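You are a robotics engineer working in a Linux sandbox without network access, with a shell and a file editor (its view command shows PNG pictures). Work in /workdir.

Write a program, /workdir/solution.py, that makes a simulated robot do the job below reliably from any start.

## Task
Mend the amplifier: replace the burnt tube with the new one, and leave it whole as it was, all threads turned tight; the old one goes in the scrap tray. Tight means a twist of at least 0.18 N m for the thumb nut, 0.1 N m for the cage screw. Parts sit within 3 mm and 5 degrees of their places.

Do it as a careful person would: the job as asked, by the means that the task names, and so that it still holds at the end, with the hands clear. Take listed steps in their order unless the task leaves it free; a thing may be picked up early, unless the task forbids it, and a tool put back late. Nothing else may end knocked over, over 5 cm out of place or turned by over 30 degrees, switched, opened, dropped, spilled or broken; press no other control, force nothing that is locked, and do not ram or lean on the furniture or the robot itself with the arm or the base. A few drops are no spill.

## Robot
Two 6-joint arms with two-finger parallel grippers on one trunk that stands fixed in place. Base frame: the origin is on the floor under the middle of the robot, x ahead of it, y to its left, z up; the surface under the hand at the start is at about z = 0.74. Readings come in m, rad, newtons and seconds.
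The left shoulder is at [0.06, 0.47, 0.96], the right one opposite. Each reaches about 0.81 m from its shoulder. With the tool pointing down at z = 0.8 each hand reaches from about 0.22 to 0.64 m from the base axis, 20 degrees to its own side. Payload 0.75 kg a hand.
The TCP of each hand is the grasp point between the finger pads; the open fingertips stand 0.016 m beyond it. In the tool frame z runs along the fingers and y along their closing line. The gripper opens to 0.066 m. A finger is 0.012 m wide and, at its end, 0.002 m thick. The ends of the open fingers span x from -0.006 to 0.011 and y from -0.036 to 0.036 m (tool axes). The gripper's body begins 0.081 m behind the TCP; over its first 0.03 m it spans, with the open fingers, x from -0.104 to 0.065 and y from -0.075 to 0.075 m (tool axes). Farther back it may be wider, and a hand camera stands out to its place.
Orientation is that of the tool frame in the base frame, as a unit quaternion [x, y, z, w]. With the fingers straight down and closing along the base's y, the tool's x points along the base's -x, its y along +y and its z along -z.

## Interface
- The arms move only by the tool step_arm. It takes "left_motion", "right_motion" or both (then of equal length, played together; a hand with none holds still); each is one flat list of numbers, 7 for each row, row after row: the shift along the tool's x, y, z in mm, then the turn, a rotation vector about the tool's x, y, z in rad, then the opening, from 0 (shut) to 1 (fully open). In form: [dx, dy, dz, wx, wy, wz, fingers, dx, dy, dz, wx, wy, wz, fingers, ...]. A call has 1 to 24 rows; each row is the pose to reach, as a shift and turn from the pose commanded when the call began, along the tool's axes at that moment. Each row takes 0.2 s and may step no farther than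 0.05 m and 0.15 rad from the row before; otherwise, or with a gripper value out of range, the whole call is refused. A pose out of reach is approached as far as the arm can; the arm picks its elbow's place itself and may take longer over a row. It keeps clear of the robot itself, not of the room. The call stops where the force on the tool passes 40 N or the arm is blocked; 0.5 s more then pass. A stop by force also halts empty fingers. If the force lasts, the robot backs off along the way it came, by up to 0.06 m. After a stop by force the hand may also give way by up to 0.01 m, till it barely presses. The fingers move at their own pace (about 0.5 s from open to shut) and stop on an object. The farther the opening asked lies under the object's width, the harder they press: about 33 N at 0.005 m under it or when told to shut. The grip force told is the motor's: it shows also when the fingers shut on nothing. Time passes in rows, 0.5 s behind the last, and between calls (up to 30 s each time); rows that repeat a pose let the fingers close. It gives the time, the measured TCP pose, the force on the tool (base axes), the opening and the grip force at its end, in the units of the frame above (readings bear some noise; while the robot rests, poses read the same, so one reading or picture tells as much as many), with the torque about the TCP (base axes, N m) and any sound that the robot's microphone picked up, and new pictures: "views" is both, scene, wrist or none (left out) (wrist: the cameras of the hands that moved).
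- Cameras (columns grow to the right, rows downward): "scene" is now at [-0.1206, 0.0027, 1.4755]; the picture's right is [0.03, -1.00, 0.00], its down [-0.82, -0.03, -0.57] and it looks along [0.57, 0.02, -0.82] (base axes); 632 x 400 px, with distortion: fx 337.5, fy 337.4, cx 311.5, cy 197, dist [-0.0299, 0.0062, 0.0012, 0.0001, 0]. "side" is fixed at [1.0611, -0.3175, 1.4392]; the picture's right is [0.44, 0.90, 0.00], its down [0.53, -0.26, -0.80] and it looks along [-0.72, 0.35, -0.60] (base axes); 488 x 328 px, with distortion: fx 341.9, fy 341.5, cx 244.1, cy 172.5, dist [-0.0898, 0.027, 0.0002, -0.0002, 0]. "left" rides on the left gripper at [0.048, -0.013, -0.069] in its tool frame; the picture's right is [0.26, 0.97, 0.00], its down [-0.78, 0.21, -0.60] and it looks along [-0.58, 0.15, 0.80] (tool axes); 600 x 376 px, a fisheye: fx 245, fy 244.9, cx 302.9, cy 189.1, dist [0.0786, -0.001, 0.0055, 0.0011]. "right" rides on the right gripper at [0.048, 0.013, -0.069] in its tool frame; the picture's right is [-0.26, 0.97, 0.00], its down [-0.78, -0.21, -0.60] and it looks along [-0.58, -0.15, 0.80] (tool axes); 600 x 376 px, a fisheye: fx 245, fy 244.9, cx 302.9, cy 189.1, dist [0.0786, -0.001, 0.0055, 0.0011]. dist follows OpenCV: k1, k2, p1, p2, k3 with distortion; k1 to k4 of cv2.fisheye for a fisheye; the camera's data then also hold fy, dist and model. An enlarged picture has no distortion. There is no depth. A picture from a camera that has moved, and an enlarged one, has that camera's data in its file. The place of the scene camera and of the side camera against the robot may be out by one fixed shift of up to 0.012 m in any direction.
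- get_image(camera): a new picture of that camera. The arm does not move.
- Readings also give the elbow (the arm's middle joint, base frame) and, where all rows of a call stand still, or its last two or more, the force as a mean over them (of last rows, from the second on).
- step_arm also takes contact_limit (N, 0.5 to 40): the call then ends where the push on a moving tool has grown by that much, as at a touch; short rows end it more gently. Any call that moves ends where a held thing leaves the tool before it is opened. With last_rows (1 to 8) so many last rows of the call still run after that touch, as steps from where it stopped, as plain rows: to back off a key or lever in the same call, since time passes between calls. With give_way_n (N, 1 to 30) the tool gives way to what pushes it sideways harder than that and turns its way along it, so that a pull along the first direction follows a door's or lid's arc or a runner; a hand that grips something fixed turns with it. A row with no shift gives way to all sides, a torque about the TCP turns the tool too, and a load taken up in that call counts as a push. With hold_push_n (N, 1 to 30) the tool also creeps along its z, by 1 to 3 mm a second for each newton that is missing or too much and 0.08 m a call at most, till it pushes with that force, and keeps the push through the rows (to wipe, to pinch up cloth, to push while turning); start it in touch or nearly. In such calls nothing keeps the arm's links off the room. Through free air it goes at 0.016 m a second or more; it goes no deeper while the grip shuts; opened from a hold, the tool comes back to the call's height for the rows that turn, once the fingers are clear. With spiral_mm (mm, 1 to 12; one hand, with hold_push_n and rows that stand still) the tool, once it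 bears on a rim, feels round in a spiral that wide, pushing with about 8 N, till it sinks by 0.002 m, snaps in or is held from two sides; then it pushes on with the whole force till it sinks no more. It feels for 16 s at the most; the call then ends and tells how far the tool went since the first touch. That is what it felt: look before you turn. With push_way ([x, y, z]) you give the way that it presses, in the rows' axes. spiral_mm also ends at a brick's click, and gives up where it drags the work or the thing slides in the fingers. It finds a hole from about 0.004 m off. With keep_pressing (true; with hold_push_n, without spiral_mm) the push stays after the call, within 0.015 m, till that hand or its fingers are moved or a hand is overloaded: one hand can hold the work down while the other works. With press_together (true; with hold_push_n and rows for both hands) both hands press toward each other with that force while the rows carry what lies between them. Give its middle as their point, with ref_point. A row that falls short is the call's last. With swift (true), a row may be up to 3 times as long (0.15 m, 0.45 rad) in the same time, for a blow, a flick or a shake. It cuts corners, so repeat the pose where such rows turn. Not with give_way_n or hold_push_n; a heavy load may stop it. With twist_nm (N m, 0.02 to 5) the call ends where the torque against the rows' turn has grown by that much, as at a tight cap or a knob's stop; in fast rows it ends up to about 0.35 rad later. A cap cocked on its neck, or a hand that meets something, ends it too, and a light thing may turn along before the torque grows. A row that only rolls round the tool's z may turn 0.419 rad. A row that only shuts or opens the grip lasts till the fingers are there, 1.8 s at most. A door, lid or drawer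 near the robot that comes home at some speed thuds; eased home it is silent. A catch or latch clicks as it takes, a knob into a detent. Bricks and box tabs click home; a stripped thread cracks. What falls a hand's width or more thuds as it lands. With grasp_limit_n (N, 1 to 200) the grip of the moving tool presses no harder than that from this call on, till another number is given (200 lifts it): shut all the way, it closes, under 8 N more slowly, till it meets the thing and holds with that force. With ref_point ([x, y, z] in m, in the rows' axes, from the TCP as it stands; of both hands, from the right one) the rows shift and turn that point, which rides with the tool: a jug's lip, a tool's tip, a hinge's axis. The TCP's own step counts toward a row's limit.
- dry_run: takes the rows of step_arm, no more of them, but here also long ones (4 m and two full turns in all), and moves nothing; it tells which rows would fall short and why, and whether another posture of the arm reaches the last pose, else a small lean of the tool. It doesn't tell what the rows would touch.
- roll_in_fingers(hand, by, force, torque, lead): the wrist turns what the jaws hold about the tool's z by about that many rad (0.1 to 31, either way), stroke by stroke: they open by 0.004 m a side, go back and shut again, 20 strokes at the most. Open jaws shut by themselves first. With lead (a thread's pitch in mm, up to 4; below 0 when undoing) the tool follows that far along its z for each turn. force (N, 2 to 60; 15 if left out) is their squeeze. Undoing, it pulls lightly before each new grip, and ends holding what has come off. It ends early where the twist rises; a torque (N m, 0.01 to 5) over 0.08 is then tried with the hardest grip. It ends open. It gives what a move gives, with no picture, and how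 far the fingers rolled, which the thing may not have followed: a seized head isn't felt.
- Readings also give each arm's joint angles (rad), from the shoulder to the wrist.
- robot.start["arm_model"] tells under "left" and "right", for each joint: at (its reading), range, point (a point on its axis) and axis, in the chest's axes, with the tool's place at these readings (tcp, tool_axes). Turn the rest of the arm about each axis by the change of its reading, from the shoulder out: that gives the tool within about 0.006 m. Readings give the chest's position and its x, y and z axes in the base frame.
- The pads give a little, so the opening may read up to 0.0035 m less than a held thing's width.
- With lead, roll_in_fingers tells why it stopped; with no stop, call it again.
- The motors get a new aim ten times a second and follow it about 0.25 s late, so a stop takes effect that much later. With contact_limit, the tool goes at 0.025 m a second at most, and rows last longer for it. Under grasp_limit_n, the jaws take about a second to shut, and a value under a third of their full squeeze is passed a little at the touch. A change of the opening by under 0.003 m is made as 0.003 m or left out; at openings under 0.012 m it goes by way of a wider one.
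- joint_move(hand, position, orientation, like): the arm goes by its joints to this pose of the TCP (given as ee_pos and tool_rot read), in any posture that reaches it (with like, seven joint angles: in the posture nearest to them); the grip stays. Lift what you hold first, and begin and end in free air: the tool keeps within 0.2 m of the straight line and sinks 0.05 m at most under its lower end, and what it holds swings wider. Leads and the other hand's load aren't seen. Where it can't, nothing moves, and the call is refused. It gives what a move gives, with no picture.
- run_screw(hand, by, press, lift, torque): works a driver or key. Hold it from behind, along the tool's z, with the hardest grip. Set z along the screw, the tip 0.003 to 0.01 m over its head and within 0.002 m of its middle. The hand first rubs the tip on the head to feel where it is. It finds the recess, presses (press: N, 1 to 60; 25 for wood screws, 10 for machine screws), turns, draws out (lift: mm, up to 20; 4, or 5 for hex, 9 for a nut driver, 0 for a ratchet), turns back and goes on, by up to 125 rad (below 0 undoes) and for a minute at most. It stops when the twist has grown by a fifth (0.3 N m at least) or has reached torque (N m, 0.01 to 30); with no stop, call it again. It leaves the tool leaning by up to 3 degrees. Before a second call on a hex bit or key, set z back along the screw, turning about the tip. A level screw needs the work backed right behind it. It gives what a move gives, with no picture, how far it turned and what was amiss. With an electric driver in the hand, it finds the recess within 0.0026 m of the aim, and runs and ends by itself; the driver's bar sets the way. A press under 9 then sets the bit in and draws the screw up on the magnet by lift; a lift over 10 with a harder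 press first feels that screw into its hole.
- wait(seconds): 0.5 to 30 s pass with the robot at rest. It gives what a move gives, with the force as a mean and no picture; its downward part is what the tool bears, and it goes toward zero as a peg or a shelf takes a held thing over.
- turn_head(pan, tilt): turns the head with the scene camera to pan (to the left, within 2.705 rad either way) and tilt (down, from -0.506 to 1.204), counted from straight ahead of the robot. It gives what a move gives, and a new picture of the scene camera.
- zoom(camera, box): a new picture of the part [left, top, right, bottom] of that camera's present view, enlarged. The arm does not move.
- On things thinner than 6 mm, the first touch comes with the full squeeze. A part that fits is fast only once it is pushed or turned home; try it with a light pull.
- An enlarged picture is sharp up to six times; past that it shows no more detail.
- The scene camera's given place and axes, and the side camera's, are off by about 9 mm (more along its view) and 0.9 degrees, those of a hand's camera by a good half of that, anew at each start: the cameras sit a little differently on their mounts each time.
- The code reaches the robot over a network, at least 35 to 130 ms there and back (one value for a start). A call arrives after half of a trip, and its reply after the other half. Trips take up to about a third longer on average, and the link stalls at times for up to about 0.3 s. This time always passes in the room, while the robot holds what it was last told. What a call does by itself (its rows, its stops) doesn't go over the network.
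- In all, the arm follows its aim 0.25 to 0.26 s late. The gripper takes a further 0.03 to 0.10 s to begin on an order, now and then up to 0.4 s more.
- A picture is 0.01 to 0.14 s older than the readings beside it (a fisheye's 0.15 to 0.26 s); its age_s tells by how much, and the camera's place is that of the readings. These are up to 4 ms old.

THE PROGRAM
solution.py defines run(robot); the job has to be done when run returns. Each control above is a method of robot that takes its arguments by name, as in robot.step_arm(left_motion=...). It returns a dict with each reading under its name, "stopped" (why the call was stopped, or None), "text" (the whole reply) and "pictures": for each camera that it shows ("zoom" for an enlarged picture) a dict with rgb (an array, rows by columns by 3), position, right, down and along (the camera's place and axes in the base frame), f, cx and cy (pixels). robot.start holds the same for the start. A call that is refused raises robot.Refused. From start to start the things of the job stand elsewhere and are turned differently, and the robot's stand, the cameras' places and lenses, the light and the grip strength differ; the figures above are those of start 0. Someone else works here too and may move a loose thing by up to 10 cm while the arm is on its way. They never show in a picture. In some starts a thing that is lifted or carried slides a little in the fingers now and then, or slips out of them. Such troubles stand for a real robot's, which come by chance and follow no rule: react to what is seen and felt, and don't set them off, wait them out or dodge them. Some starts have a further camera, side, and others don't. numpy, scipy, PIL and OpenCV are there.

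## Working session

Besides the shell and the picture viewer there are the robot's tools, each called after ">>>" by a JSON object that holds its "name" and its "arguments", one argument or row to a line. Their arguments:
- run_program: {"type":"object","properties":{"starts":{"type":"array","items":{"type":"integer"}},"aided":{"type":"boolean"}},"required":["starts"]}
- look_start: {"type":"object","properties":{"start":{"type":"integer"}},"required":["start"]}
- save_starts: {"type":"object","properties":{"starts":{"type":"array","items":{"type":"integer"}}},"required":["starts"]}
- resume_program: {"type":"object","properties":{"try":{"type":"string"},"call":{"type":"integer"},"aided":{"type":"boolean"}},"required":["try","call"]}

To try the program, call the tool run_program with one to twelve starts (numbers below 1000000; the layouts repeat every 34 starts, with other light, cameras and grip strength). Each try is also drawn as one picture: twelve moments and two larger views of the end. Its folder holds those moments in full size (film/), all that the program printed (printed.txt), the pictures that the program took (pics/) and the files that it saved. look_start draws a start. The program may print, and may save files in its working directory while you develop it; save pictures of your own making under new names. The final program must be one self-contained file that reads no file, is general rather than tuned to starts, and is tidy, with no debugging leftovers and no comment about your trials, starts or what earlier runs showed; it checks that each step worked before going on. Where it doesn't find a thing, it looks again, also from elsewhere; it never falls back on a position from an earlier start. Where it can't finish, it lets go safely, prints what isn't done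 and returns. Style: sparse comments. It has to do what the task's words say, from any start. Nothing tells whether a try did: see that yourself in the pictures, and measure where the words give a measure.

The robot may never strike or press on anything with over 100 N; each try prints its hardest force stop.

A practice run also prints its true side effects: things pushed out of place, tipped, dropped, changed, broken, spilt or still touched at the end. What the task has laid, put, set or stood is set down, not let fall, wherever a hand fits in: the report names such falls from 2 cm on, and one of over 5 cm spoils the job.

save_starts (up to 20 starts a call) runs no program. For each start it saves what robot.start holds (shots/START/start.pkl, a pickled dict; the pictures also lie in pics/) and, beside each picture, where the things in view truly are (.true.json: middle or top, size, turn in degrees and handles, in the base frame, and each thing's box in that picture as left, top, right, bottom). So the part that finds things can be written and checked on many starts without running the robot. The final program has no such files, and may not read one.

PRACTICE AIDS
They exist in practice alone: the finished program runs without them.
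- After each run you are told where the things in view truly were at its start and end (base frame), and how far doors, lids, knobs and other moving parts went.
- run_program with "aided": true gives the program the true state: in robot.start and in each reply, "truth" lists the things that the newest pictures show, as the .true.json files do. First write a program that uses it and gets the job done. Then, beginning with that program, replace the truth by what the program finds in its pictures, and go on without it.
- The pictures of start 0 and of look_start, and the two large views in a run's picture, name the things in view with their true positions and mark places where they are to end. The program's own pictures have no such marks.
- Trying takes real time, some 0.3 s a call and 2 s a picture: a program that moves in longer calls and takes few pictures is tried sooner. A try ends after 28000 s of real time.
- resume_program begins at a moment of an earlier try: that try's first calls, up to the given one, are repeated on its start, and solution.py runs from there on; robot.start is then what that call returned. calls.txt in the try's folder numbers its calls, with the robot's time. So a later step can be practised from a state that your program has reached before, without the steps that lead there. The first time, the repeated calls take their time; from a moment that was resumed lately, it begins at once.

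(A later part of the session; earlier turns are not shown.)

```bash
cd /workdir && cat src/d_fit.py src/d_parts.py src/f_thread.py
```

```text
# ---------------------------------------------------------------- fitting outlines to pictures

# Colour of the inner side of an edge against its outer side; ANY takes every edge.
ANY, LIGHT, DARK = np.zeros(3), np.ones(3) / 3, -np.ones(3) / 3
RED, YELLOW = np.array([1.0, -0.7, -0.3]), np.array([0.3, 0.7, -1.0])


def marks(points, along, outward, tone):
    """Rows of point (given in mm), direction, outward side and tone."""
    return np.hstack(np.broadcast_arrays(np.asarray(points) * MM, along, outward, tone))


def ring(radius, z, tone=ANY, centre=(0, 0), facing=None, count=36):
    """A circle about z; with facing, only the half toward that direction."""
    angles = np.arange(count) * 2 * np.pi / count
    out = np.c_[np.cos(angles), np.sin(angles), np.zeros(count)]
    if facing is not None:
        out = out[out @ unit(facing * [1, 1, 0]) > 0.15]
    return marks(out * radius + [*centre, z], np.cross(Z, out), out, tone)


def edge(a, b, outward=Z, tone=ANY, count=10):
    return marks(np.linspace(a, b, count), unit(np.subtract(b, a)), outward, tone)


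def oblong(length, width, z, tone=ANY, centre=(0, 0), count=14):
    corner = lambda i, j: np.array([centre[0] + i * length / 2, centre[1] + j * width / 2, z])
    short = max(3, int(count * width / length))
    return np.vstack([edge(corner(-0.94, s), corner(0.94, s), s * Y, tone, count) for s in (1, -1)]
                     + [edge(corner(s, -0.85), corner(s, 0.85), s * X, tone, short) for s in (1, -1)])


def walls(radius, low, high, eye, tone=ANY, count=8):
    """The two outlines of a cylinder about z."""
    half = np.arccos(min(0.99, radius * MM / norm(eye[:2])))
    sides = [level(heading(eye) + s * half) for s in (1, -1)]
    return np.vstack([edge(out * radius + Z * low, out * radius + Z * high, out, tone, count) for out in sides])


def dome(radius, z, eye, tone=ANY, count=28):
    """The outline of the upper half of a ball."""
    sight = eye / MM - Z * z
    near = radius / norm(sight)
    rim = ring(1 / MM, 0, count=count)[:, :3] @ rot(swing(Z, sight)).T
    out = rim * np.sqrt(1 - near ** 2) + unit(sight) * near
    return marks(out * radius + Z * z, np.cross(unit(sight), rim), rim, tone)[out[:, 2] > -0.05]


def slopes(view, blur):
    """Steps of log colour along columns and rows."""
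    blur = 2 ** (np.round(2 * np.log2(max(blur, 1.0))) / 2)
    if blur not in view.cache:
        shrink = max(1, int(blur / 2))
        image = np.log(view.rgb.astype(np.float32) + 14)
        height, width = np.array(image.shape[:2]) // shrink
        image = cv2.resize(image[:height * shrink, :width * shrink], (width, height), interpolation=cv2.INTER_AREA)
        image = cv2.GaussianBlur(image, None, blur / shrink) * np.float32(2.5 * blur / shrink / 8)
        view.cache = {blur: (shrink, cv2.Sobel(image, -1, 1, 0), cv2.Sobel(image, -1, 0, 1))}
    return view.cache[blur]


def profiles(shape, pose, view, blur, offsets):
    """Edge strength across each mark of a shape, and how far a twist of the pose moves the mark."""
    eye = apply(inv(pose), view.eye)
    rows = shape(eye)
    points, tone = rows[:, :3], rows[:, 9:]
    see = lambda p: view.project(apply(pose, p))
    uv = see(points)
    along = unit(see(points + 1e-5 * rows[:, 3:6]) - uv)
    across = along[:, ::-1] * [1, -1]
    across *= np.where(((see(points + 1e-5 * rows[:, 6:9]) - uv) * across).sum(1) < 0, -1, 1)[:, None]
    scale = view.focal[0] / norm(points - eye)
    J = np.stack([((see(points + 1e-5 * e) - uv) * across).sum(1) for e in np.eye(3)], 1) / 1e-5 / scale[:, None]
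    J = np.c_[J, np.cross(points, J)]
    spots = uv[:, None] + across[:, None] * (scale[:, None] * offsets)[..., None]
    shrink, *images = slopes(view, blur * np.median(scale))
    gx, gy = (view.sample(image, (spots + 0.5) / shrink - 0.5) for image in images)
    normal, skew = (gx * d[:, :1, None] + gy * d[:, 1:, None] for d in (-across, along))
    toned = np.einsum('nkc,nc->nk', normal, tone) - np.abs(np.einsum('nkc,nc->nk', skew, tone))
    strength = np.where(tone.any(1)[:, None], toned, (norm(normal) - norm(skew)) / 1.7).clip(0)
    shown = view.inside(uv) & ~view.hides(apply(pose, points))
    return (strength / (strength + 0.12) * view.inside(spots))[shown], J[shown]


def fit(shape, pose, views, shifts, turns=(0, 0, 0), grain=0.2):
    """The pose near a guess at which a shape lies on the pictures' edges, and how well it does (0 to 1).

    The search goes as far as shifts (mm) and turns (degrees) along the shape's own axes.
    """
    limits = np.r_[np.multiply(shifts, MM), np.radians(turns)]
    size = norm(shape(apply(inv(pose), views[0].eye))[:, :3]).max()
    levers = np.array([1, 1, 1, size, size, size])
    random, total, spread = np.random.default_rng(0), np.zeros(6), limits.copy()
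    blur = max((spread * levers).max() / 10, grain * MM)
    for last in range(20):
        step = blur / 2
        count = int(min(norm(spread * levers) / step, 40)) + 2
        found = [profiles(shape, pose, v, blur, np.arange(-count, count + 1) * step) for v in views]
        strength, J = (np.concatenate(part) for part in zip(*found))
        if len(J) < 12:
            return pose, 0.0
        table, base = strength.ravel().astype(np.float32), np.arange(len(J)) * (2 * count + 1)

        def merit(twists):
            at = np.clip(twists @ J.T / step + count, 0, 2 * count - 1e-3).astype(np.float32)
            index = at.astype(int)
            part = at - index
            return (table[base + index] * (1 - part) + table[base + index + 1] * part).mean(1)

        twists = np.vstack([np.zeros(6), random.uniform(-1, 1, (250 * np.count_nonzero(limits), 6)) * spread])
        for noise in (0.3, 0.2, 0.12, 0.07, 0.04, 0.02):
            cost = 0.015 * (((total + twists) / (limits + 1e-12)) ** 2).sum(1) - merit(twists)
            best = twists[np.argsort(cost)[:20]]
            twists = np.vstack([best, np.repeat(best, 15, 0) + noise * spread * random.normal(size=(300, 6))])
        pose, total = pose @ frame(rot(best[0, 3:]), best[0, :3]), total + best[0]
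        if blur <= grain * MM and last:
            return pose, float(merit(best[:1])[0])
        spread = np.minimum(limits, 4 * blur / levers)
        blur = max(blur / 2, grain * MM)


# ---------------------------------------------------------------- the parts

TABLE = 0.74
STRAP = 0.92
SCREW_SPAN = 0.108
BARS = 11.3  # mm between the cage's bars

# Places in the amplifier's axes: the origin is on the cage's strap, x runs to the right and y to the back.
POSTS = [shift(side * SCREW_SPAN, 0, 0) for side in (-1, 1)]
STUD = shift(-0.024, 0, -0.035)
SOCKETS = [shift(x, 0, -0.108) for x in (-0.06, 0.012)]


def screw_shape(eye):
    """A screw's head, with its underside at z = 0."""
    return np.vstack([ring(4.1, 4.0), ring(5.5, 2.6, LIGHT, facing=eye)])


def cage_shape(eye):
    """The top of the cage, with the strap at z = 0."""
    return np.vstack([edge((side * 45, s * 12, 0), (side * 124, s * 12, 0), count=18) for s in (1, -1) for side in (1, -1)]
                     + [oblong(252, 100, -2, count=30), oblong(77, 13, 29, count=12)]
                     + [ring(4.6, 3.5, LIGHT, (side * 108, 0), count=16) for side in (1, -1)])


def cage_frame_shape(eye):
    """The rims and corners of the cage's front, and its strap."""
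    return np.vstack([edge((-122, y, z), (122, y, z), out * Z, DARK, 30) for y, z, out in ((-51, -10, -1), (-51, -124, -1), (-48, -112, 1))]
                     + [edge((s * 125.5, -50, -4), (s * 125.5, -50, -122), s * X, DARK, 24) for s in (1, -1)]
                     + [edge((side * 55, s * 12, 0), (side * 124, s * 12, 0)) for s in (1, -1) for side in (1, -1)])


def cage_front_shape(eye):
    bars = [edge((x + s, -49.5, -16), (x + s, -49.5, -104), s * X, DARK, 7) for x in np.arange(-9, 10) * BARS for s in (1, -1)]
    return np.vstack([cage_frame_shape(eye), *bars])


def nut_shape(eye):
    """The thumb nut, with its underside at z = 0."""
    return np.vstack([ring(13.3, 16, count=48), ring(3.3, 16, count=20)])


def bar_shape(eye):
    """The retainer bar, with its top at z = 0."""
    return np.vstack([oblong(106, 36, 0, RED, count=22), ring(11, 0, -RED, (36, 0)), ring(11, 0, -RED, (-36, 0)), ring(3, 0, -RED, count=14)])


def tube_shape(eye):
    """A tube along z, with the underside of its base at z = 0."""
    return np.vstack([walls(16.5, 1, 17, eye, DARK, 12), walls(13, 24, 61, eye, count=5), dome(13, 61, eye),
                      ring(16.5, 0, facing=None if eye[2] < 0 else eye), ring(16.5, 18, facing=eye)])


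def tube_foot_shape(eye):
    """The part of a tube that shows while its top is gripped."""
    return np.vstack([walls(16.5, 1, 17, eye, DARK, 14), walls(13, 22, 42, eye, count=14), walls(4, -13, -7, eye, DARK, 5),
                      ring(16.5, 0, DARK, facing=eye, count=44), ring(13, 18, facing=eye, count=36)])


def tube_key_shape(eye):
    """The base of a plugged tube, with the white key line on its front."""
    line = [edge((s * 1.6, -16.6, 2), (s * 1.6, -16.6, 16), s * X, LIGHT, 12) for s in (1, -1)]
    return np.vstack([walls(16.5, 2, 16, eye, DARK, 10), ring(16.5, 0, DARK, facing=eye, count=44), *line])


def tray_shape(eye):
    """The rim of the scrap tray."""
    return np.vstack([oblong(110, 140, 0, YELLOW, count=18), oblong(104, 134, 0, count=8)])


def amp_boxes(amp):
    return [box(amp, (280, 190, 56), (0, 36, -152)), box(amp, (250, 72, 80), (0, 90, -84)),
            box(amp, (10, 10, 104), (-24, 0, -72)), box(amp, (34, 34, 84), (66, 0, -82)),
            *[box(amp @ post, (14, 14, 122), (0, 0, -63)) for post in POSTS]]


@dataclass(frozen=True)
class Part:
    """A part that is taken off and parked."""
    name: str
    shape: object
    size: tuple       # mm
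    origin: float     # height of its origin over its foot
    grip: float       # width between the fingers
    margin: float     # bare table wanted round it
    distance: float   # distance wanted from other things
    merit: float      # the least merit of a true fit

    def boxes(self, pose):
        return [box(pose, self.size, (0, 0, self.size[2] / 2 - self.origin / MM))]


CAGE = Part('cage', cage_shape, (252, 102, 154), 0.124, 0.014, 0.025, 0.22, 0.33)
NUT = Part('thumb nut', nut_shape, (27, 27, 16), 0.0, 0.027, 0.05, 0.09, 0.42)
BAR = Part('retainer bar', bar_shape, (106, 36, 12), 0.012, 0.037, 0.04, 0.08, 0.27)


# ---------------------------------------------------------------- threads

TURNS = 6
PITCH = 1 * MM
STROKE = 2.9


class Thread:
    """A screw or nut that one hand turns with its fingers; the seat is the middle of its underside when tight."""

    def __init__(self, arm, seat, width, height, rise=0.0):
        self.arm, self.seat, self.width, self.height, self.rise = arm, seat.copy(), width, height, rise
        self.opening = width + 0.008
        # A tall part bears more lean, which keeps the arm away from full stretch.
        self.upright = arm.leaned(frame(DOWN, seat + Z * 0.004 + TIPS), 0.28 + 20 * height)[:3, :3]
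        self.slope = norm(self.upright[:2, 2])

    def pose(self, roll, tips):
        """The hand about the part, with its fingertips at a height over the seat."""
        pivot = min(self.rise + self.height / 2, tips + 8 * MM)
        axis = frame(self.upright, self.seat + Z * pivot) @ shift(0, 0, pivot - tips - TIP)
        return self.arm.rolled(axis, roll) @ shift(-0.8 * MM, 0, 0)

    def lowest(self, pose):
        corners = [(x, s * (self.opening / 2 + 0.002), TIP) for x in finger_section(TIP, 0)[:2] for s in (1, -1)]
        return apply(pose, corners)[:, 2].min()

    def level_roll(self, wanted):
        """A roll near the wanted one; a leaning hand grips with both fingers at one height."""
        if self.slope < 0.06:
            return wanted
        rolls = np.arange(-STROKE, STROKE + 0.05, 0.1)
        return min(rolls, key=lambda r: abs(self.pose(r, 0)[2, 1]) + 0.03 * abs(r - wanted))

    def feel_seat(self):
        arm, pose = self.arm, self.pose(self.level_roll(self.arm.q[5]), 0)
        arm.set_grip(self.opening)
        arm.hover(pose, 8 * MM + self.rise)
        if arm.lower(pose, 7 * MM) < -4.5 * MM:
            raise Trouble('nothing is under the fingers')
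        self.seat[2] = self.lowest(arm.pose)

    def take(self, roll, clear=0.0):
        """Let go, turn the open hand to a roll and grip again, so far clear of the seat."""
        arm, roll = self.arm, self.level_roll(roll)
        spare = 0.3 * (self.rise + self.height - 4 * MM)
        low = max(clear + 0.3 * MM + spare, self.slope * (0.003 + spare))
        for attempt in range(16):
            if arm.grip == 0:
                arm.set_grip(self.opening)
            miss = arm.place(self.pose(roll, low))
            slack = attempt * 0.06 * MM
            if clear and self.lowest(arm.pose) - self.seat[2] < 0.2 * MM and miss[2] > 0.5 * MM:
                arm.bias[2] += 0.4 * MM
            if norm(miss[:2]) < 1.3 * MM + slack and -0.8 * MM - spare - slack < miss[2] < (0.6 * MM + spare + slack if clear else 1):
                arm.set_grip(0)
                if arm.holds(self.width):
                    return
        raise Trouble('the fingers do not get hold of a threaded part')

    def turn(self, way, most=2 * STROKE, **options):
        """One stroke, tightening if way is 1; tells the turns made."""
        arm, spin = self.arm, way * self.arm.chain.spin
        self.take(-spin * STROKE, PITCH * (way > 0))
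        begin = arm.q[5]
        # A leaning grip wobbles, and the head creeps out of the fingers the farther it is turned.
        room = self.rise - PITCH * (way > 0) + self.height - 1.2 * MM - self.slope * (self.width + MM)
        angle = np.clip(room / (0.22 * self.width * self.slope + 1e-9), 1.3, min(STROKE - spin * begin, most))
        arm.roll(begin + spin * angle, **options)
        turns = max(0, abs(arm.q[5] - begin) - (0 if arm.holds(self.width) else 0.6)) / (2 * np.pi)
        self.rise = float(np.clip(self.rise - way * turns * PITCH, 0, TURNS * PITCH))
        return turns

    def undo(self, turns):
        for _ in range(30):
            turns -= self.turn(-1, 2 * np.pi * turns)
            if turns < 0.05:
                return
        raise Trouble('a thread does not come undone')

    def twist(self, angle, step, **options):
        """A short tightening turn with the deepest grip; tells whether it was stopped."""
        arm, spin = self.arm, self.arm.chain.spin
        self.take(float(np.clip(arm.q[5], -1.2, 1.2)))
        arm.roll(arm.aim[5] + spin * angle, step, **options)
        return 'torque' in arm.cell.cut

    def do_up(self, torque):
        """Turn the part down till it resists with a torque, then as tight as the fingers can."""
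        turns = 0.0
        # The wrist's torque cannot be told in a far leaning hand, so there the turns are counted.
        while self.slope < 0.12 or turns < TURNS + 2:
            if turns > 2.5 * TURNS:
                raise Trouble('a thread does not come tight')
            turns += max(0.1, self.turn(1, twist_nm=0.085))
            if self.arm.cell.cut and self.rise < 1.5 * MM:
                self.rise = 0.0
                self.twist(1.0, 0.2)
                if self.twist(0.6, 0.08, twist_nm=torque):
                    break
        for _ in range(3):
            self.twist(0.7, 0.2)
```

```bash
cd /workdir && cat src/e_find.py dev/drv.py dev/lg.sh; cat dev/env.py | head -80
```

```text
# ---------------------------------------------------------------- maps of level planes

class Plan:
    """A square grid over a part of the table; rows run along x."""

    def __init__(self, xs, ys, pitch):
        self.origin, self.pitch = np.array([xs[0], ys[0]]), pitch
        self.xy = np.stack(np.meshgrid(np.arange(*xs, pitch), np.arange(*ys, pitch), indexing='ij'), -1)

    def points(self, z):
        return np.dstack([self.xy, np.full(self.xy.shape[:2], z)])

    def paint(self, view, z, farthest=0.6):
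        """The log colours that a view gives the plane at a height; NaN where it shows nothing."""
        points = self.points(z)
        uv, way = view.project(points), view.eye - points
        shown = view.inside(uv, 4) & (norm(way) < farthest) & (unit(way)[..., 2] > 0.45) & (view.sample(view.fingers, uv) == 0)
        colours = np.log(view.sample(view.rgb, uv).astype(np.float32) + 14)
        return np.where(shown[..., None], colours, np.float32('nan'))

    def at(self, image, points):
        index = (np.asarray(points)[..., :2] - self.origin) / self.pitch
        return ndimage.map_coordinates(image, np.moveaxis(index, -1, 0), order=1, mode='nearest')


def middle(stack, share=0.5):
    """A quantile over the first axis that leaves out NaN."""
    count = np.isfinite(stack).sum(0)
    return np.take_along_axis(np.sort(stack, 0), (share * np.maximum(count - 1, 0) + 0.5).astype(int)[None], 0)[0]


def find_cage(views, height, xs=(0.1, 0.72), ys=(-0.4, 0.62)):
    """The cage, by two light screw heads on a dark strap at a height; its y points away from the robot."""
    plan = Plan(xs, ys, 0.002)
    round_it = [(np.round(4.2 * np.cos(a)).astype(int), np.round(4.2 * np.sin(a)).astype(int)) for a in np.arange(8) * np.pi / 4]
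    greys = np.stack([plan.paint(view, height + 0.003, 0.45).mean(-1) for view in views])
    dots = [cv2.blur(g, (3, 3)) - np.max([np.roll(g, step, (0, 1)) for step in round_it], 0) for g in np.nan_to_num(greys, nan=9.0)]
    dots = np.where(np.isfinite(greys), np.clip(dots, 0, 0.3), np.nan)
    dot = np.nansum(dots, 0) / (np.isfinite(dots).sum(0) + 2)
    grey = np.nan_to_num(middle(greys), nan=5.0)
    peaks = np.argwhere(dot == ndimage.maximum_filter(dot, 9))
    peaks = peaks[np.argsort(-dot[tuple(peaks.T)])[:40]]
    best, pose = 0.0, None
    for i, a in enumerate(peaks):
        for b in peaks[:i]:
            A, B = plan.xy[tuple(a)], plan.xy[tuple(b)]
            strap = plan.at(grey, A + np.r_[0.07:0.25:0.02, 0.75:0.94:0.02][:, None] * (B - A))
            score = np.sqrt(dot[tuple(a)] * dot[tuple(b)]) / (1 + (strap.std() / 0.15) ** 2)
            if abs(norm(B - A) - 2 * SCREW_SPAN) < 0.007 and strap.mean() < np.median(grey) - 0.2 and score > best:
                best, pose = score, flat_pose(*(A + B) / 2, height, heading(B - A))
    if pose is not None and pose[:2, 1] @ pose[:2, 3] < 0:
        pose = pose @ frame(rot(Z * np.pi))
    return pose, best


def fit_cage(cage, view, coarse, fine, rise=0.0):
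    """The cage in a picture of its front; the bars repeat, so the bright screw heads tell which is which."""
    cage = fit(cage_frame_shape, cage, [view], *coarse, 0.7)[0]
    cage = fit(cage_front_shape, cage, [view], (BARS / 2, 0, 2), (0, 1, 0), 0.6)[0]
    heads = lambda M: sum(fit(lambda eye: ring(5, 3 + rise / MM, LIGHT), M @ post, [view], (3, 3, 0), grain=0.5)[1] for post in POSTS)
    cage = max((cage @ shift(k * BARS * MM, 0, 0) for k in range(-2, 3)), key=heads)
    return fit(cage_front_shape, cage, [view], *fine, 0.4)


class Table(Plan):
    """Brightness, redness and yellowness of a level plane in one camera, each against the bare table."""

    def __init__(self, views, amp, z=TABLE, tint=None):
        super().__init__((0.1, 0.76), (-0.66, 0.78), 0.003)
        self.z = z
        u, v, _ = np.moveaxis(apply(inv(amp), self.points(z)), -1, 0)
        out = np.maximum(np.abs(u) - 0.14, np.abs(v - 0.036) - 0.095)
        self.amp = out < 0.004
        band = (out > 0.02) & (out < 0.3) & (v < 0.13) & (self.xy[..., 0] > 0.2)
        mix = np.array([[1 / 3, 1, 0], [1 / 3, -1, 1], [1 / 3, 0, -1]], np.float32)
        maps = np.stack([self.paint(view, z) @ mix for view in views])
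        self.tint = np.nanmedian(maps[:, band, 1:], (0, 1)) if tint is None else tint
        maps[..., 1:] -= self.tint
        for colours in maps:
            plain = band & (norm(colours[..., 1:]) < 0.06)
            colours[..., 0] -= np.median(colours[plain, 0]) if plain.sum() > 200 else np.nan
        self.bright, self.red, self.yellow = np.moveaxis(middle(maps), -1, 0)

    @cached_property
    def tray(self):
        """The yellow tray with what lies in it."""
        return ndimage.binary_closing(ndimage.binary_opening(self.yellow > 0.4), np.ones((3, 3)), 8)

    @cached_property
    def room(self):
        """How far each spot is from the nearest one that is not bare table."""
        bare = (np.abs(self.bright + 0.07) < 0.37) & (self.red + self.yellow > -0.15) & (np.maximum(self.red, self.yellow) < 0.13)
        return ndimage.distance_transform_edt(np.pad(ndimage.median_filter(bare, 5) & ~self.amp, 1))[1:-1, 1:-1] * self.pitch

    def free_spots(self, length, width, yaws, margin, step=5):
        """Poses at which an oblong (mm) lies on bare table, and the room that is left round it."""
        cover = np.stack(np.meshgrid(np.linspace(-length, length, 11), np.linspace(-width, width, 5), 0), -1).reshape(-1, 3) * MM / 2
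        middles = self.points(self.z)[::step, ::step][self.room[::step, ::step] > width * MM / 2 + margin]
        for yaw in yaws:
            rooms = self.at(self.room, middles[:, None] + cover @ rot(Z * yaw).T).min(1)
            yield from ((flat_pose(*p, yaw), room) for p, room in zip(middles, rooms) if room > margin)

    def oblongs(self, inner, outer, length, width, count=4):
        """Where an oblong (mm) covers most of one map while a band round it covers most of another."""
        reach = int((np.hypot(length, width) / 2 + 14) * MM / self.pitch)
        grid = np.stack(np.mgrid[-reach:reach + 1, -reach:reach + 1], -1) * self.pitch / MM
        yaws, scores = np.arange(0, np.pi, np.pi / 36), []
        for yaw in yaws:
            out = np.max(np.abs(grid @ rot(Z * yaw)[:2, :2]) - [length / 2, width / 2], -1)
            scores.append(np.prod([cv2.filter2D(image.astype(np.float32), -1, part / part.sum(), borderType=cv2.BORDER_CONSTANT)
                                   for image, part in ((inner, out <= 0), (outer, (out > 5) & (out < 14)))], 0))
        score, yaw, found = np.max(scores, 0), yaws[np.argmax(scores, 0)], []
        while len(found) < count and score.max() > 0.2:
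            best = np.unravel_index(score.argmax(), score.shape)
            found.append(flat_pose(*self.xy[best], self.z, yaw[best]))
            score[norm(self.xy - self.xy[best]) < 0.4 * length * MM + 0.01] = 0
        return found


def sight(shape, pose, views, reach, top, grain=0.2):
    """Where a round part is: it is fitted in each view alone, and the rays through its top are crossed."""
    for within in (reach, 1.5):
        fits = [fit(shape, pose, [view], (within, within, 0), grain=grain) for view in views]
        merit = min(merit for _, merit in fits)
        eyes = np.array([view.eye for view in views])
        rays = unit(np.array([apply(M, Z * top * MM) for M, _ in fits]) - eyes)
        point = meet(eyes, rays)
        pose = moved(pose, point - apply(pose, Z * top * MM))
    return pose, merit * (norm(np.cross(point - eyes, rays)).max() < 2 * MM)


def facing(views, point, count):
    """The nearest views that show a point."""
    shown = [v for v in views if v.inside(v.project(point), 30) and not v.hides(point[None])[0]]
    return sorted(shown, key=lambda v: norm(v.eye - point))[:count]


def find_tube(table, views, allowed):
    """A dark grey tube that lies on the table or stands in the block, and the merit of its fit."""
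    dark = np.nan_to_num(-table.bright - 3 * (table.red + table.yellow), nan=1).clip(0, 1)
    wide = ndimage.minimum_filter(ndimage.uniform_filter(dark * ~table.amp, 3) > 0.5, 19)
    wide = ndimage.maximum_filter(wide, 21) | ndimage.binary_dilation(table.amp, iterations=4)
    guesses = [(M @ frame(rot(Z * turn) @ rot(Y * 1.66)) @ shift(0, 0, -0.033), (5, 8, 14), (18, 6, 0))
               for M in table.oblongs(dark * (allowed & ~wide), np.where(wide, 0.6, 1 - dark), 72, 22) for turn in (0, np.pi)]
    guesses += [(moved(M, Z * 0.004), (10, 10, 3), (0, 0, 0))
                for M in table.oblongs(table.yellow < 0.06, (table.yellow > 0.08) & (table.bright > 0), 24, 24, 2)]
    fits = [fit(tube_shape, fit(tube_shape, M, near, *limits, 1.4)[0], near, *np.multiply(limits, 0.6), 0.7)
            for M, *limits in guesses if len(near := facing(views, M[:3, 3], 4)) > 1]
    # The screwdriver's handle is grey as well, but has orange ends.
    orange = lambda M: (table.at(np.nan_to_num(table.red), apply(M, np.outer(np.linspace(-0.012, 0.078, 30), Z))) > 0.3).sum() > 1
    return max((found for found in fits if not orange(found[0])), key=lambda found: found[1], default=(None, 0.0))


def find_tray(table, views):
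    """The middle of the yellow tray's rim, and the merit of its fit."""
    yellow = table.yellow > 0.4
    fits = [fit(tray_shape, M, near, (14, 14, 0), (0, 0, 8), 0.7)
            for M in table.oblongs(yellow, ~yellow, 110, 140, 2) if (near := facing(views, M[:3, 3], 5))]
    return max(fits, key=lambda found: found[1], default=(None, 0.0))
# development driver: logs, overlays, checkpoints
exec(open('/workdir/dev/env.py').read())
import traceback, inspect, io
class Bot:
    def __init__(s,robot): s.robot=robot; s.start=robot.start; s.Refused=robot.Refused; s.n=0; s.clock=robot.start['clock']; s.last=robot.start; s.job=None; s.truth={}
    def __getattr__(s,name):
        def f(**kw):
            r=getattr(s.robot,name)(**kw); s.n+=1; s.clock=r.get('clock',s.clock); s.last=r
            for t in r.get('truth') or []: s.truth.setdefault(t['name'],[]); s.truth[t['name']]=[x for x in s.truth[t['name']] if x[0]==s.n]+[(s.n,t)]
            who=[f.function for f in inspect.stack(0)[2:8] if '/src/' in f.filename and f.function not in ('play','drive','call')][:3]
            if name=='step_arm':
                for a in s.job.cell.arms:
                    if a.side+'_motion' in kw:
                        a.read(r); LOG.write(f"{s.n} {s.clock:.1f} {a.side[0]} {'<'.join(who)} n={len(kw[a.side+'_motion'])//7} tip={(apply(a.pose,TIPS)*1000).round(1)} tilt={np.degrees(a.pose[:2,2]).round(1)} q6={a.q[5]:.3f} bend={a.q[2]-a.chain.straight:.2f} w={a.width*1000:.1f} sq={a.squeeze:.0f} F={a.force} {extra(r)}\n")
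            else: LOG.write(f"{s.n} {s.clock:.1f} {name} {'<'.join(who)} {extra(r)[:200] if name not in ('zoom','get_image') else ''}\n")
            LOG.flush()
            return r
        return f
def note(*a):
    if a[0]=='TROUBLE':
        tb=traceback.extract_tb(a[1].__traceback__); a=(*a,type(a[1]).__name__,[f'{f.name}:{f.lineno}' for f in tb[1:]]); print('   at call',BOT.n,a[2:])
    LOG.write('# '+' '.join(str(x) for x in a)+'\n')
_fit=sol.fit; FITS=[]
def fit_logged(shape,pose,views,shifts,turns=(0,0,0),grain=0.2,**k):
    M,q=_fit(shape,pose,views,shifts,turns,grain,**k); g=gap(pose,M); name=getattr(shape,'__name__','shape'); i=len(FITS)
    if name=='<lambda>': return M,q
    note(f'fit{i} {name} v={len(views)} at {(M[:3,3]*1000).round(1)} moved {(g[:3]*1000).round(1)} {np.degrees(g[3:]).round(1)} merit {q:.2f}')
    for j,v in enumerate(views[:3]):
        try: cv2.imwrite(f'f/{i:03d}_{j}.jpg',draw(v,shape,M,300,label=f'{i} {name[:-6]} {q:.2f}'))
        except Exception as e: note('draw',e)
    for v in views:
        if not hasattr(v,'vid'): v.vid=len(SHOTS); keep(v.vid,v)
    FITS.append(dict(name=name,guess=pose,pose=M,merit=q,views=[v.vid for v in views],shifts=shifts,turns=turns,grain=grain))
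    return M,q
_place=sol.Arm.place
def place_logged(self,*a,**k):
    m=_place(self,*a,**k); LOG.write(f'#   miss {(m*1000).round(1)} bias {(self.bias*1000).round(1)}\n'); return m
sol.Arm.place=place_logged
sol.fit=fit_logged; sol.note=note
def save(job,bot,name):
    class P(pickle.Pickler):
        def persistent_id(s,o): return 'bot' if o is bot else ('part:'+o.name if isinstance(o,sol.Part) else None)
    for vs in job.views.values():
        for v in vs: v.cache={}; v.__dict__.pop('fingers',None)
    with open(f'ck_{bot.clock:.1f}_{name}.pkl','wb') as f: P(f).dump(job)
class OldPart: pass
def restore(bot):
    n=start_no(); fs=[f for f in sorted(_g.glob(f'/workdir/runs/*_start{n}/ck_*.pkl')) if abs(float(os.path.basename(f).split('_')[1])-bot.clock)<1.2]
    class U(pickle.Unpickler):
        def persistent_load(s,i): return bot if i=='bot' else next(p for p in vars(sol).values() if isinstance(p,sol.Part) and p.name==i[5:])
        def find_class(s,m,n): return OldPart if n=='Part' else super().find_class(m,n)
    job=U(open(fs[-1],'rb')).load(); print('restored',fs[-1])
    for vs in job.views.values():
        for v in vs: v.__dict__.pop('vid',None)
    parts={p.name:p for p in vars(sol).values() if isinstance(p,sol.Part)}
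    job.parked={parts[p.name]:M for p,M in job.parked.items()}
    job.grips={parts[p.name]:M for p,M in getattr(job,'grips',{}).items()}
    job.homes={parts[p.name]:M for p,M in getattr(job,'homes',{}).items()}
    if not hasattr(job,'tables'): job.tables={a:sol.Table(job.views[a],job.amp[a]) for a in job.cell.arms}
    if not hasattr(job.cell,'head'): job.cell.head=View(pickle.load(open(f'/workdir/shots/{n}/start.pkl','rb'))['pictures']['scene'])
    job.cell.__dict__.setdefault('snapped',False); job.__dict__.setdefault('tight',{})
    for a in job.cell.arms:
        if not hasattr(a,'held'): a.held=None
        a.__dict__.setdefault('wary',False)
        if not hasattr(a,'bias'): a.bias=np.zeros(3); a.lead=np.zeros(6)
    return job
def stages(robot,names,after=None):
    global LOG,BOT
    LOG=open('log.txt','w'); os.makedirs('f',exist_ok=True); bot=BOT=Bot(robot); t0=time.time()
    job=bot.job=restore(bot) if bot.clock>0 else sol.Job(bot)
    try:
        for name in names:
            label=name if isinstance(name,str) else name.__name__
            note('=====',label); getattr(job,name)() if isinstance(name,str) else name(job)
            job.cell.call('wait',seconds=0.5); save(job,bot,label); print(f'{label} ok t={bot.clock:.0f} n={bot.n} real={time.time()-t0:.0f}')
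    except Exception as e:
        tb=traceback.extract_tb(e.__traceback__); print('FAILED',repr(e),f't={bot.clock:.0f} n={bot.n}',[f'{f.name}:{f.lineno}' for f in tb[1:]])
    finally:
        pickle.dump(SHOTS,open('shots.pkl','wb')); pickle.dump(FITS,open('fits.pkl','wb'))
def snap(job,tag,point=None,radius=0.16,names=()):
    """scene-camera picture (enlarged round a point) and the truth of named things"""
    cell=job.cell; os.makedirs('s',exist_ok=True)
    if not hasattr(job,'scene'): job.scene=View(pickle.load(open(f'/workdir/shots/{start_no()%34}/start.pkl','rb'))['pictures']['scene'])
    lens=job.scene; uv=lens.project(np.array(point)+radius*np.vstack([lens.pose[:3,:2].T*[[1],[0.7]],-lens.pose[:3,:2].T*[[1],[0.7]]]))
    r=cell.call('zoom',camera='scene',box=[int(v) for v in (*uv.min(0).clip(0),*np.minimum(uv.max(0),lens.size))]); cv2.imwrite(f's/{tag}.jpg',(255*(r['pictures']['zoom']['rgb'][...,::-1]/255.)**0.7).astype(np.uint8))
    note('snap',tag,[(t['name'],t['centre'],t['yaw'],t['tilt']) for t in r.get('truth') or [] if t['name'] in names])
def hand(job,arm,tag,names=()):
    os.makedirs('s',exist_ok=True); r=job.cell.call('get_image',camera=arm.side); v=View(r['pictures'][arm.side],arm); keep(tag,v)
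    cv2.imwrite(f's/{tag}.jpg',(255*(v.rgb[...,::-1]/255.)**0.7).astype(np.uint8))
    note('hand',tag,[(t['name'],t['centre'],t['yaw'],t['tilt']) for t in r.get('truth') or [] if t['name'] in names]); return v
NAMES=['cal','amp','u0','u1','cageoff','nutoff','baroff','which','scrap','new','baron','nuton','nuttight','cageon','d0','d1']
def full(robot,until=None,start=None):
    """the solution's own step loop, with logs and checkpoints"""
    global LOG,BOT
    LOG=open('log.txt','w'); os.makedirs('f',exist_ok=True); bot=BOT=Bot(robot); t0=time.time()
    job=bot.job=restore(bot) if bot.clock>0 else sol.Job(bot); job.__dict__.setdefault('done',0); line=[]
    if 'part' not in job.__dict__:
        job.part=None; job.cell.fallen=None; job.done+=job.done>7
        for k in ('head_error','deck','burnt'): job.__dict__.setdefault(k,None)
    if start is not None: job.done=NAMES.index(start)
    if bot.clock>0:
        for a in job.cell.arms: a.read(robot.start)
    try:
        for k,(text,step) in enumerate(job.steps()):
            if k<job.done: continue
            note('=====',NAMES[k])
            if not job.attempt(text,step): print('GAVE UP at',NAMES[k]); break
            job.done=k+1; job.cell.call('wait',seconds=0.5); save(job,bot,NAMES[k]); line.append(f'{NAMES[k]}@{bot.n}')
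            if NAMES[k] in SNAPS: snap(job,NAMES[k],job.amp[job.left][:3,3]-Z*0.07,0.17,SNAPS[NAMES[k]])
            if NAMES[k]==until: break
        if until is None: job.attempt('empty',job.empty_hands); job.attempt('clear',job.clear_hands)
    except Exception as e:
        tb=traceback.extract_tb(e.__traceback__); print('FAILED',repr(e),[f'{f.name}:{f.lineno}' for f in tb[1:]])
        try:
            job.cell.call('wait',seconds=1.0); r=job.cell.call('get_image',camera='scene'); cv2.imwrite('fail.png',r['pictures']['scene']['rgb'][...,::-1])
        except Exception as e: print(e)
    finally:
        print(line[-1:],f't={bot.clock:.0f} n={bot.n} real={time.time()-t0:.0f} cpu={time.process_time():.0f}')
        pickle.dump(SHOTS,open('shots.pkl','wb')); pickle.dump(FITS,open('fits.pkl','wb'))
SNAPS={}
#!/bin/bash
# lg.sh run from to : compact log
awk -v a=$2 -v b=$3 '/^[0-9]/{n=$1} n>=a && n<=b' runs/$1/log.txt | sed -E 's/ sq=[0-9]+//; s/ +/ /g; s/\[ /[/g; s/ \]/]/g; s/<[a-z_]+<[a-z_]+ / /; s/ bend=[0-9.]+//; s/tip=//; s/tilt=//; s/^([0-9]+) [0-9.]+ /\1 /' | awk '/^# miss/{printf " %s", substr($0,3); next}{printf "\n%s", substr($0,1,170)}'; echo
import glob as _g, pickle, sys, time, os
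import types
sol=types.ModuleType('sol'); sys.modules['sol']=sol
for _f in sorted(_g.glob('/workdir/src/[a-y]_*.py')): exec(compile(open(_f).read(),_f,'exec'),sol.__dict__)
globals().update({k:v for k,v in sol.__dict__.items() if not k.startswith('__')})
np.set_printoptions(precision=4,suppress=True,linewidth=170)
class Rec:
    def __init__(s,robot):
        s.robot=robot; s.log=[('start',{},robot.start)]; s.Refused=robot.Refused; s.start=robot.start
    def __getattr__(s,name):
        def f(**kw):
            r=getattr(s.robot,name)(**kw); s.log.append((name,kw,r)); return r
        return f
    def save(s,fn='log.pkl'): pickle.dump(s.log,open(fn,'wb'))
def rundir(n): return _g.glob(f'/workdir/runs/{n:03d}_*')[0]
def load(n,name='log.pkl'): return pickle.load(open(rundir(n)+'/'+name,'rb'))
def truth(start):
    import json; out={}
    for f in _g.glob(f'/workdir/shots/{start%34}/pics/*.true.json'):
        for t in json.load(open(f))['things']:
            n=t['name']
            if n=='tube' and t['tilt']>10: n='new tube'
            out[n]=t
    return out
def start_no(): return int(os.getcwd().split('start')[-1].split('_')[0])
SHOTS={}
def keep(name,v):
    SHOTS[name]=dict(rgb=v.rgb,focal=v.focal,centre=v.centre,model=v.model,dist=v.dist,pose=v.pose.copy(),tool=v.owner.pose if hasattr(v.owner,'pose') else None); 
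    os.makedirs('s',exist_ok=True); cv2.imwrite(f's/{name}.png',v.rgb[...,::-1]); return v
def shot(d):
    p=dict(rgb=d['rgb'],f=d['focal'][0],fy=d['focal'][1],cx=d['centre'][0],cy=d['centre'][1],model=d['model'],dist=d['dist'],right=d['pose'][:3,0],down=d['pose'][:3,1],along=d['pose'][:3,2],position=d['pose'][:3,3])
    v=View(p); v.tool=d['tool']; return v
def shots(n): return {k:shot(d) for k,d in load(n,'shots.pkl').items()}
def quick(robot,n=None,anchor=True):
    n=start_no() if n is None else n
    rb=Rec(robot); now=robot.start; resumed=now['clock']>0
    if resumed: rb.start=pickle.load(open(f'/workdir/shots/{n}/start.pkl','rb'))
    cell=Cell(rb); cell.reply=now
    for a,e in zip(cell.arms,pickle.load(open(f'/workdir/dev/cal/{n}.pkl','rb'))): a.errors=e; a.read(now); a.grip=min(1,a.width/OPEN) if a.squeeze<3 else 0
    for a in cell.arms:
        a.aim=a.q+a.sag(a.q)
        if anchor: cell.anchor(a,a.aim)
    return rb,cell
def roll(arm,q6,step=0.4,**o):
    a=arm.aim.copy(); n=int(np.ceil(abs(q6-a[5])/step)); path=[np.r_[a[:5],t] for t in np.linspace(a[5],q6,max(n,1)+1)[1:]]
    return arm.cell.play({arm:path},**o)
def done(rb): rb.save(); pickle.dump(SHOTS,open('shots.pkl','wb'))
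def aim_at(arm,point,eye_dir,dist,roll=0):
    """tool pose with the camera looking at point from direction eye_dir, gripper body as high as possible"""
    z=-unit(eye_dir); best=None
    for a in np.arange(0,6.28,0.1):
        x=unit(np.cross(z,Z+1e-3*X)); x=rot(z*a)@x; C=frame(np.c_[x,np.cross(z,x),z],np.array(point)-z*dist); M=C@inv(arm.mount); m=arm.chain.margin(arm.joints_for(M))
        if m>0.05 and (best is None or M[2,3]>best[0]): best=(M[2,3],M)
    return best[1]
def ortho(v,M,xr,yr,px=600,grid=None,gamma=0.7,label=''):
    """view on the xy-plane of frame M; ranges in mm; x to the right, y down"""
    s=px/max(xr[1]-xr[0],yr[1]-yr[0]); xs=xr[0]+np.arange(int((xr[1]-xr[0])*s))/s; ys=yr[0]+np.arange(int((yr[1]-yr[0])*s))/s
    P=np.stack([*np.meshgrid(xs,ys),np.zeros((len(ys),len(xs)))],-1)*MM
    uv=v.project(apply(M,P)).astype(np.float32); im=cv2.remap(v.rgb[...,::-1].copy(),uv,None,cv2.INTER_CUBIC); im=(255*(im/255.)**gamma).astype(np.uint8)
    if grid:
        o=im.copy()
        for x in np.arange(np.ceil(xr[0]/grid)*grid,xr[1],grid): i=int(round((x-xr[0])*s)); cv2.line(o,(i,0),(i,9999),(0,255,0),1); cv2.putText(im,f'{x:g}',(i+2,10),0,0.35,(0,255,255),1); cv2.putText(o,f'{x:g}',(i+2,10),0,0.35,(0,255,255),1)
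        for y in np.arange(np.ceil(yr[0]/grid)*grid,yr[1],grid): i=int(round((y-yr[0])*s)); cv2.line(o,(0,i),(9999,i),(0,255,0),1); cv2.putText(im,f'{y:g}',(2,i-2),0,0.35,(0,255,255),1); cv2.putText(o,f'{y:g}',(2,i-2),0,0.35,(0,255,255),1)
        im=cv2.addWeighted(im,0.72,o,0.28,0)
    cv2.putText(im,label,(30,im.shape[0]-8),0,0.5,(255,255,0),1)
    return im
sys.path.insert(0,'/workdir')
from mont import mont
def plane(p,x,y): return frame(np.c_[x,y,np.cross(x,y)],p)
def crop(v,c,r=40,px=480,gamma=0.6):
    im=v.rgb[...,::-1] if hasattr(v,'rgb') else v; s=px/(2*r)
    xs=c[0]-r+np.arange(px)/s; ys=c[1]-r+np.arange(px)/s
    o=cv2.remap(im.copy(),np.stack(np.meshgrid(xs,ys),-1).astype(np.float32),None,cv2.INTER_CUBIC); o=(255*(o/255.)**gamma).astype(np.uint8); g=10 if r<=60 else 50
    for x in np.arange(np.ceil(xs[0]/g)*g,xs[-1],g):
        i=int(round((x-xs[0])*s)); cv2.putText(o,f'{x:g}',(i+1,10),0,0.35,(0,255,255),1)
        for y in np.arange(np.ceil(ys[0]/g)*g,ys[-1],g):
            j=int(round((y-ys[0])*s)); cv2.circle(o,(i,j),1,(0,255,0),-1); cv2.putText(o,f'{y:g}',(0,j-1),0,0.35,(0,255,255),1)
    return o
def scene_zoom(cell,point,radius,name,cam='scene'):
    lens=View(cell.robot.start['pictures'][cam]); uv=lens.project(np.array(point)+radius*np.vstack([lens.pose[:3,:2].T,-lens.pose[:3,:2].T]))
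```

```bash
cd /workdir && for s in 218 299 263; do echo == $s; cat runs/065_start$s/printed.txt | head -30; grep -n "=====" runs/065_start$s/log.txt | tail -4; done; grep wait runs/065_start218/calls.txt | tail -5
```

```text
== 218
put the cage back: the cage does not go down on its pins
   at call 484 ('Trouble', ['cage_on:370'])
tighten the left cage screw: the fingers do not get hold of a threaded part
   at call 561 ('Trouble', ['do_screw:116', 'do_up:97', 'turn:66', 'take:61'])
tighten the left cage screw: a cage screw is not in sight
   at call 574 ('Trouble', ['do_screw:115', 'thread_of:103'])
tighten the left cage screw: a cage screw is not in sight
   at call 585 ('Trouble', ['do_screw:115', 'thread_of:103'])
tighten the left cage screw: a cage screw is not in sight
   at call 596 ('Trouble', ['do_screw:115', 'thread_of:103'])
tighten the left cage screw: a cage screw is not in sight
   at call 607 ('Trouble', ['do_screw:115', 'thread_of:103'])
GAVE UP at d0
['cageon@506'] t=1058 n=609 real=1006 cpu=35
600:# ===== nuton
641:# ===== nuttight
731:# ===== cageon
819:# ===== d0
== 299
put the retainer bar back: something has slipped out of the left hand
   at call 478 ('Lost', ['bar_on:416', 'put_over_stud:300', 'travel:299', 'go:288', 'drive:277', 'play:362'])
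put the cage back: the cage does not go down on its pins
   at call 633 ('Trouble', ['cage_on:370'])
tighten the left cage screw: a cage screw is not in sight
   at call 661 ('Trouble', ['do_screw:115', 'thread_of:103'])
tighten the left cage screw: a cage screw is not in sight
   at call 672 ('Trouble', ['do_screw:115', 'thread_of:103'])
tighten the left cage screw: a cage screw is not in sight
   at call 683 ('Trouble', ['do_screw:115', 'thread_of:103'])
tighten the left cage screw: a cage screw is not in sight
   at call 694 ('Trouble', ['do_screw:115', 'thread_of:103'])
tighten the left cage screw: the fingers do not get hold of a threaded part
   at call 745 ('Trouble', ['do_screw:116', 'do_up:97', 'turn:66', 'take:61'])
GAVE UP at d0
['cageon@653'] t=1307 n=748 real=1221 cpu=44
903:# ===== nuton
936:# ===== nuttight
1036:# ===== cageon
1114:# ===== d0
== 263
put the retainer bar back: the fingers did not get hold
   at call 353 ('Trouble', ['bar_on:416', 'put_over_stud:299', 'obtain:212', 'fetch:272', 'grasp:168'])
put the cage back: the cage does not go down on its pins
   at call 506 ('Trouble', ['cage_on:370'])
put the cage back: the cage does not go down on its pins
   at call 522 ('Trouble', ['cage_on:370'])
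put the cage back: something has slipped out of the left hand
   at call 523 ('Lost', ['back_off:807', 'go:288', 'drive:277', 'play:362'])
put the cage back: the cage does not go down on its pins
   at call 607 ('Trouble', ['cage_on:370'])
put the cage back: the cage does not go down on its pins
   at call 617 ('Trouble', ['cage_on:370'])
GAVE UP at cageon
empty: stopped in row 4 (left hand): the force on the tool passed its limit at 40 N (the readings are from after the stop)
   at call 619 ('Trouble', ['empty_hands:811', 'park:177', 'go:288', 'drive:285'])
empty: stopped in row 6 (left hand): the force on the tool passed its limit at 40 N (the readings are from after the stop)
   at call 622 ('Trouble', ['empty_hands:811', 'park:177', 'go:288', 'drive:285'])
empty: something has slipped out of the left hand
   at call 626 ('Lost', ['empty_hands:811', 'park:178', 'travel:299', 'go:288', 'drive:277', 'play:362'])
['nuttight@483'] t=1091 n=631 real=1091 cpu=41
534:# ===== baron
604:# ===== nuton
653:# ===== nuttight
739:# ===== cageon
339 643.1 s wait
367 692.6 s wait
393 742.3 s wait
460 859.5 s wait
506 934.5 s wait
```

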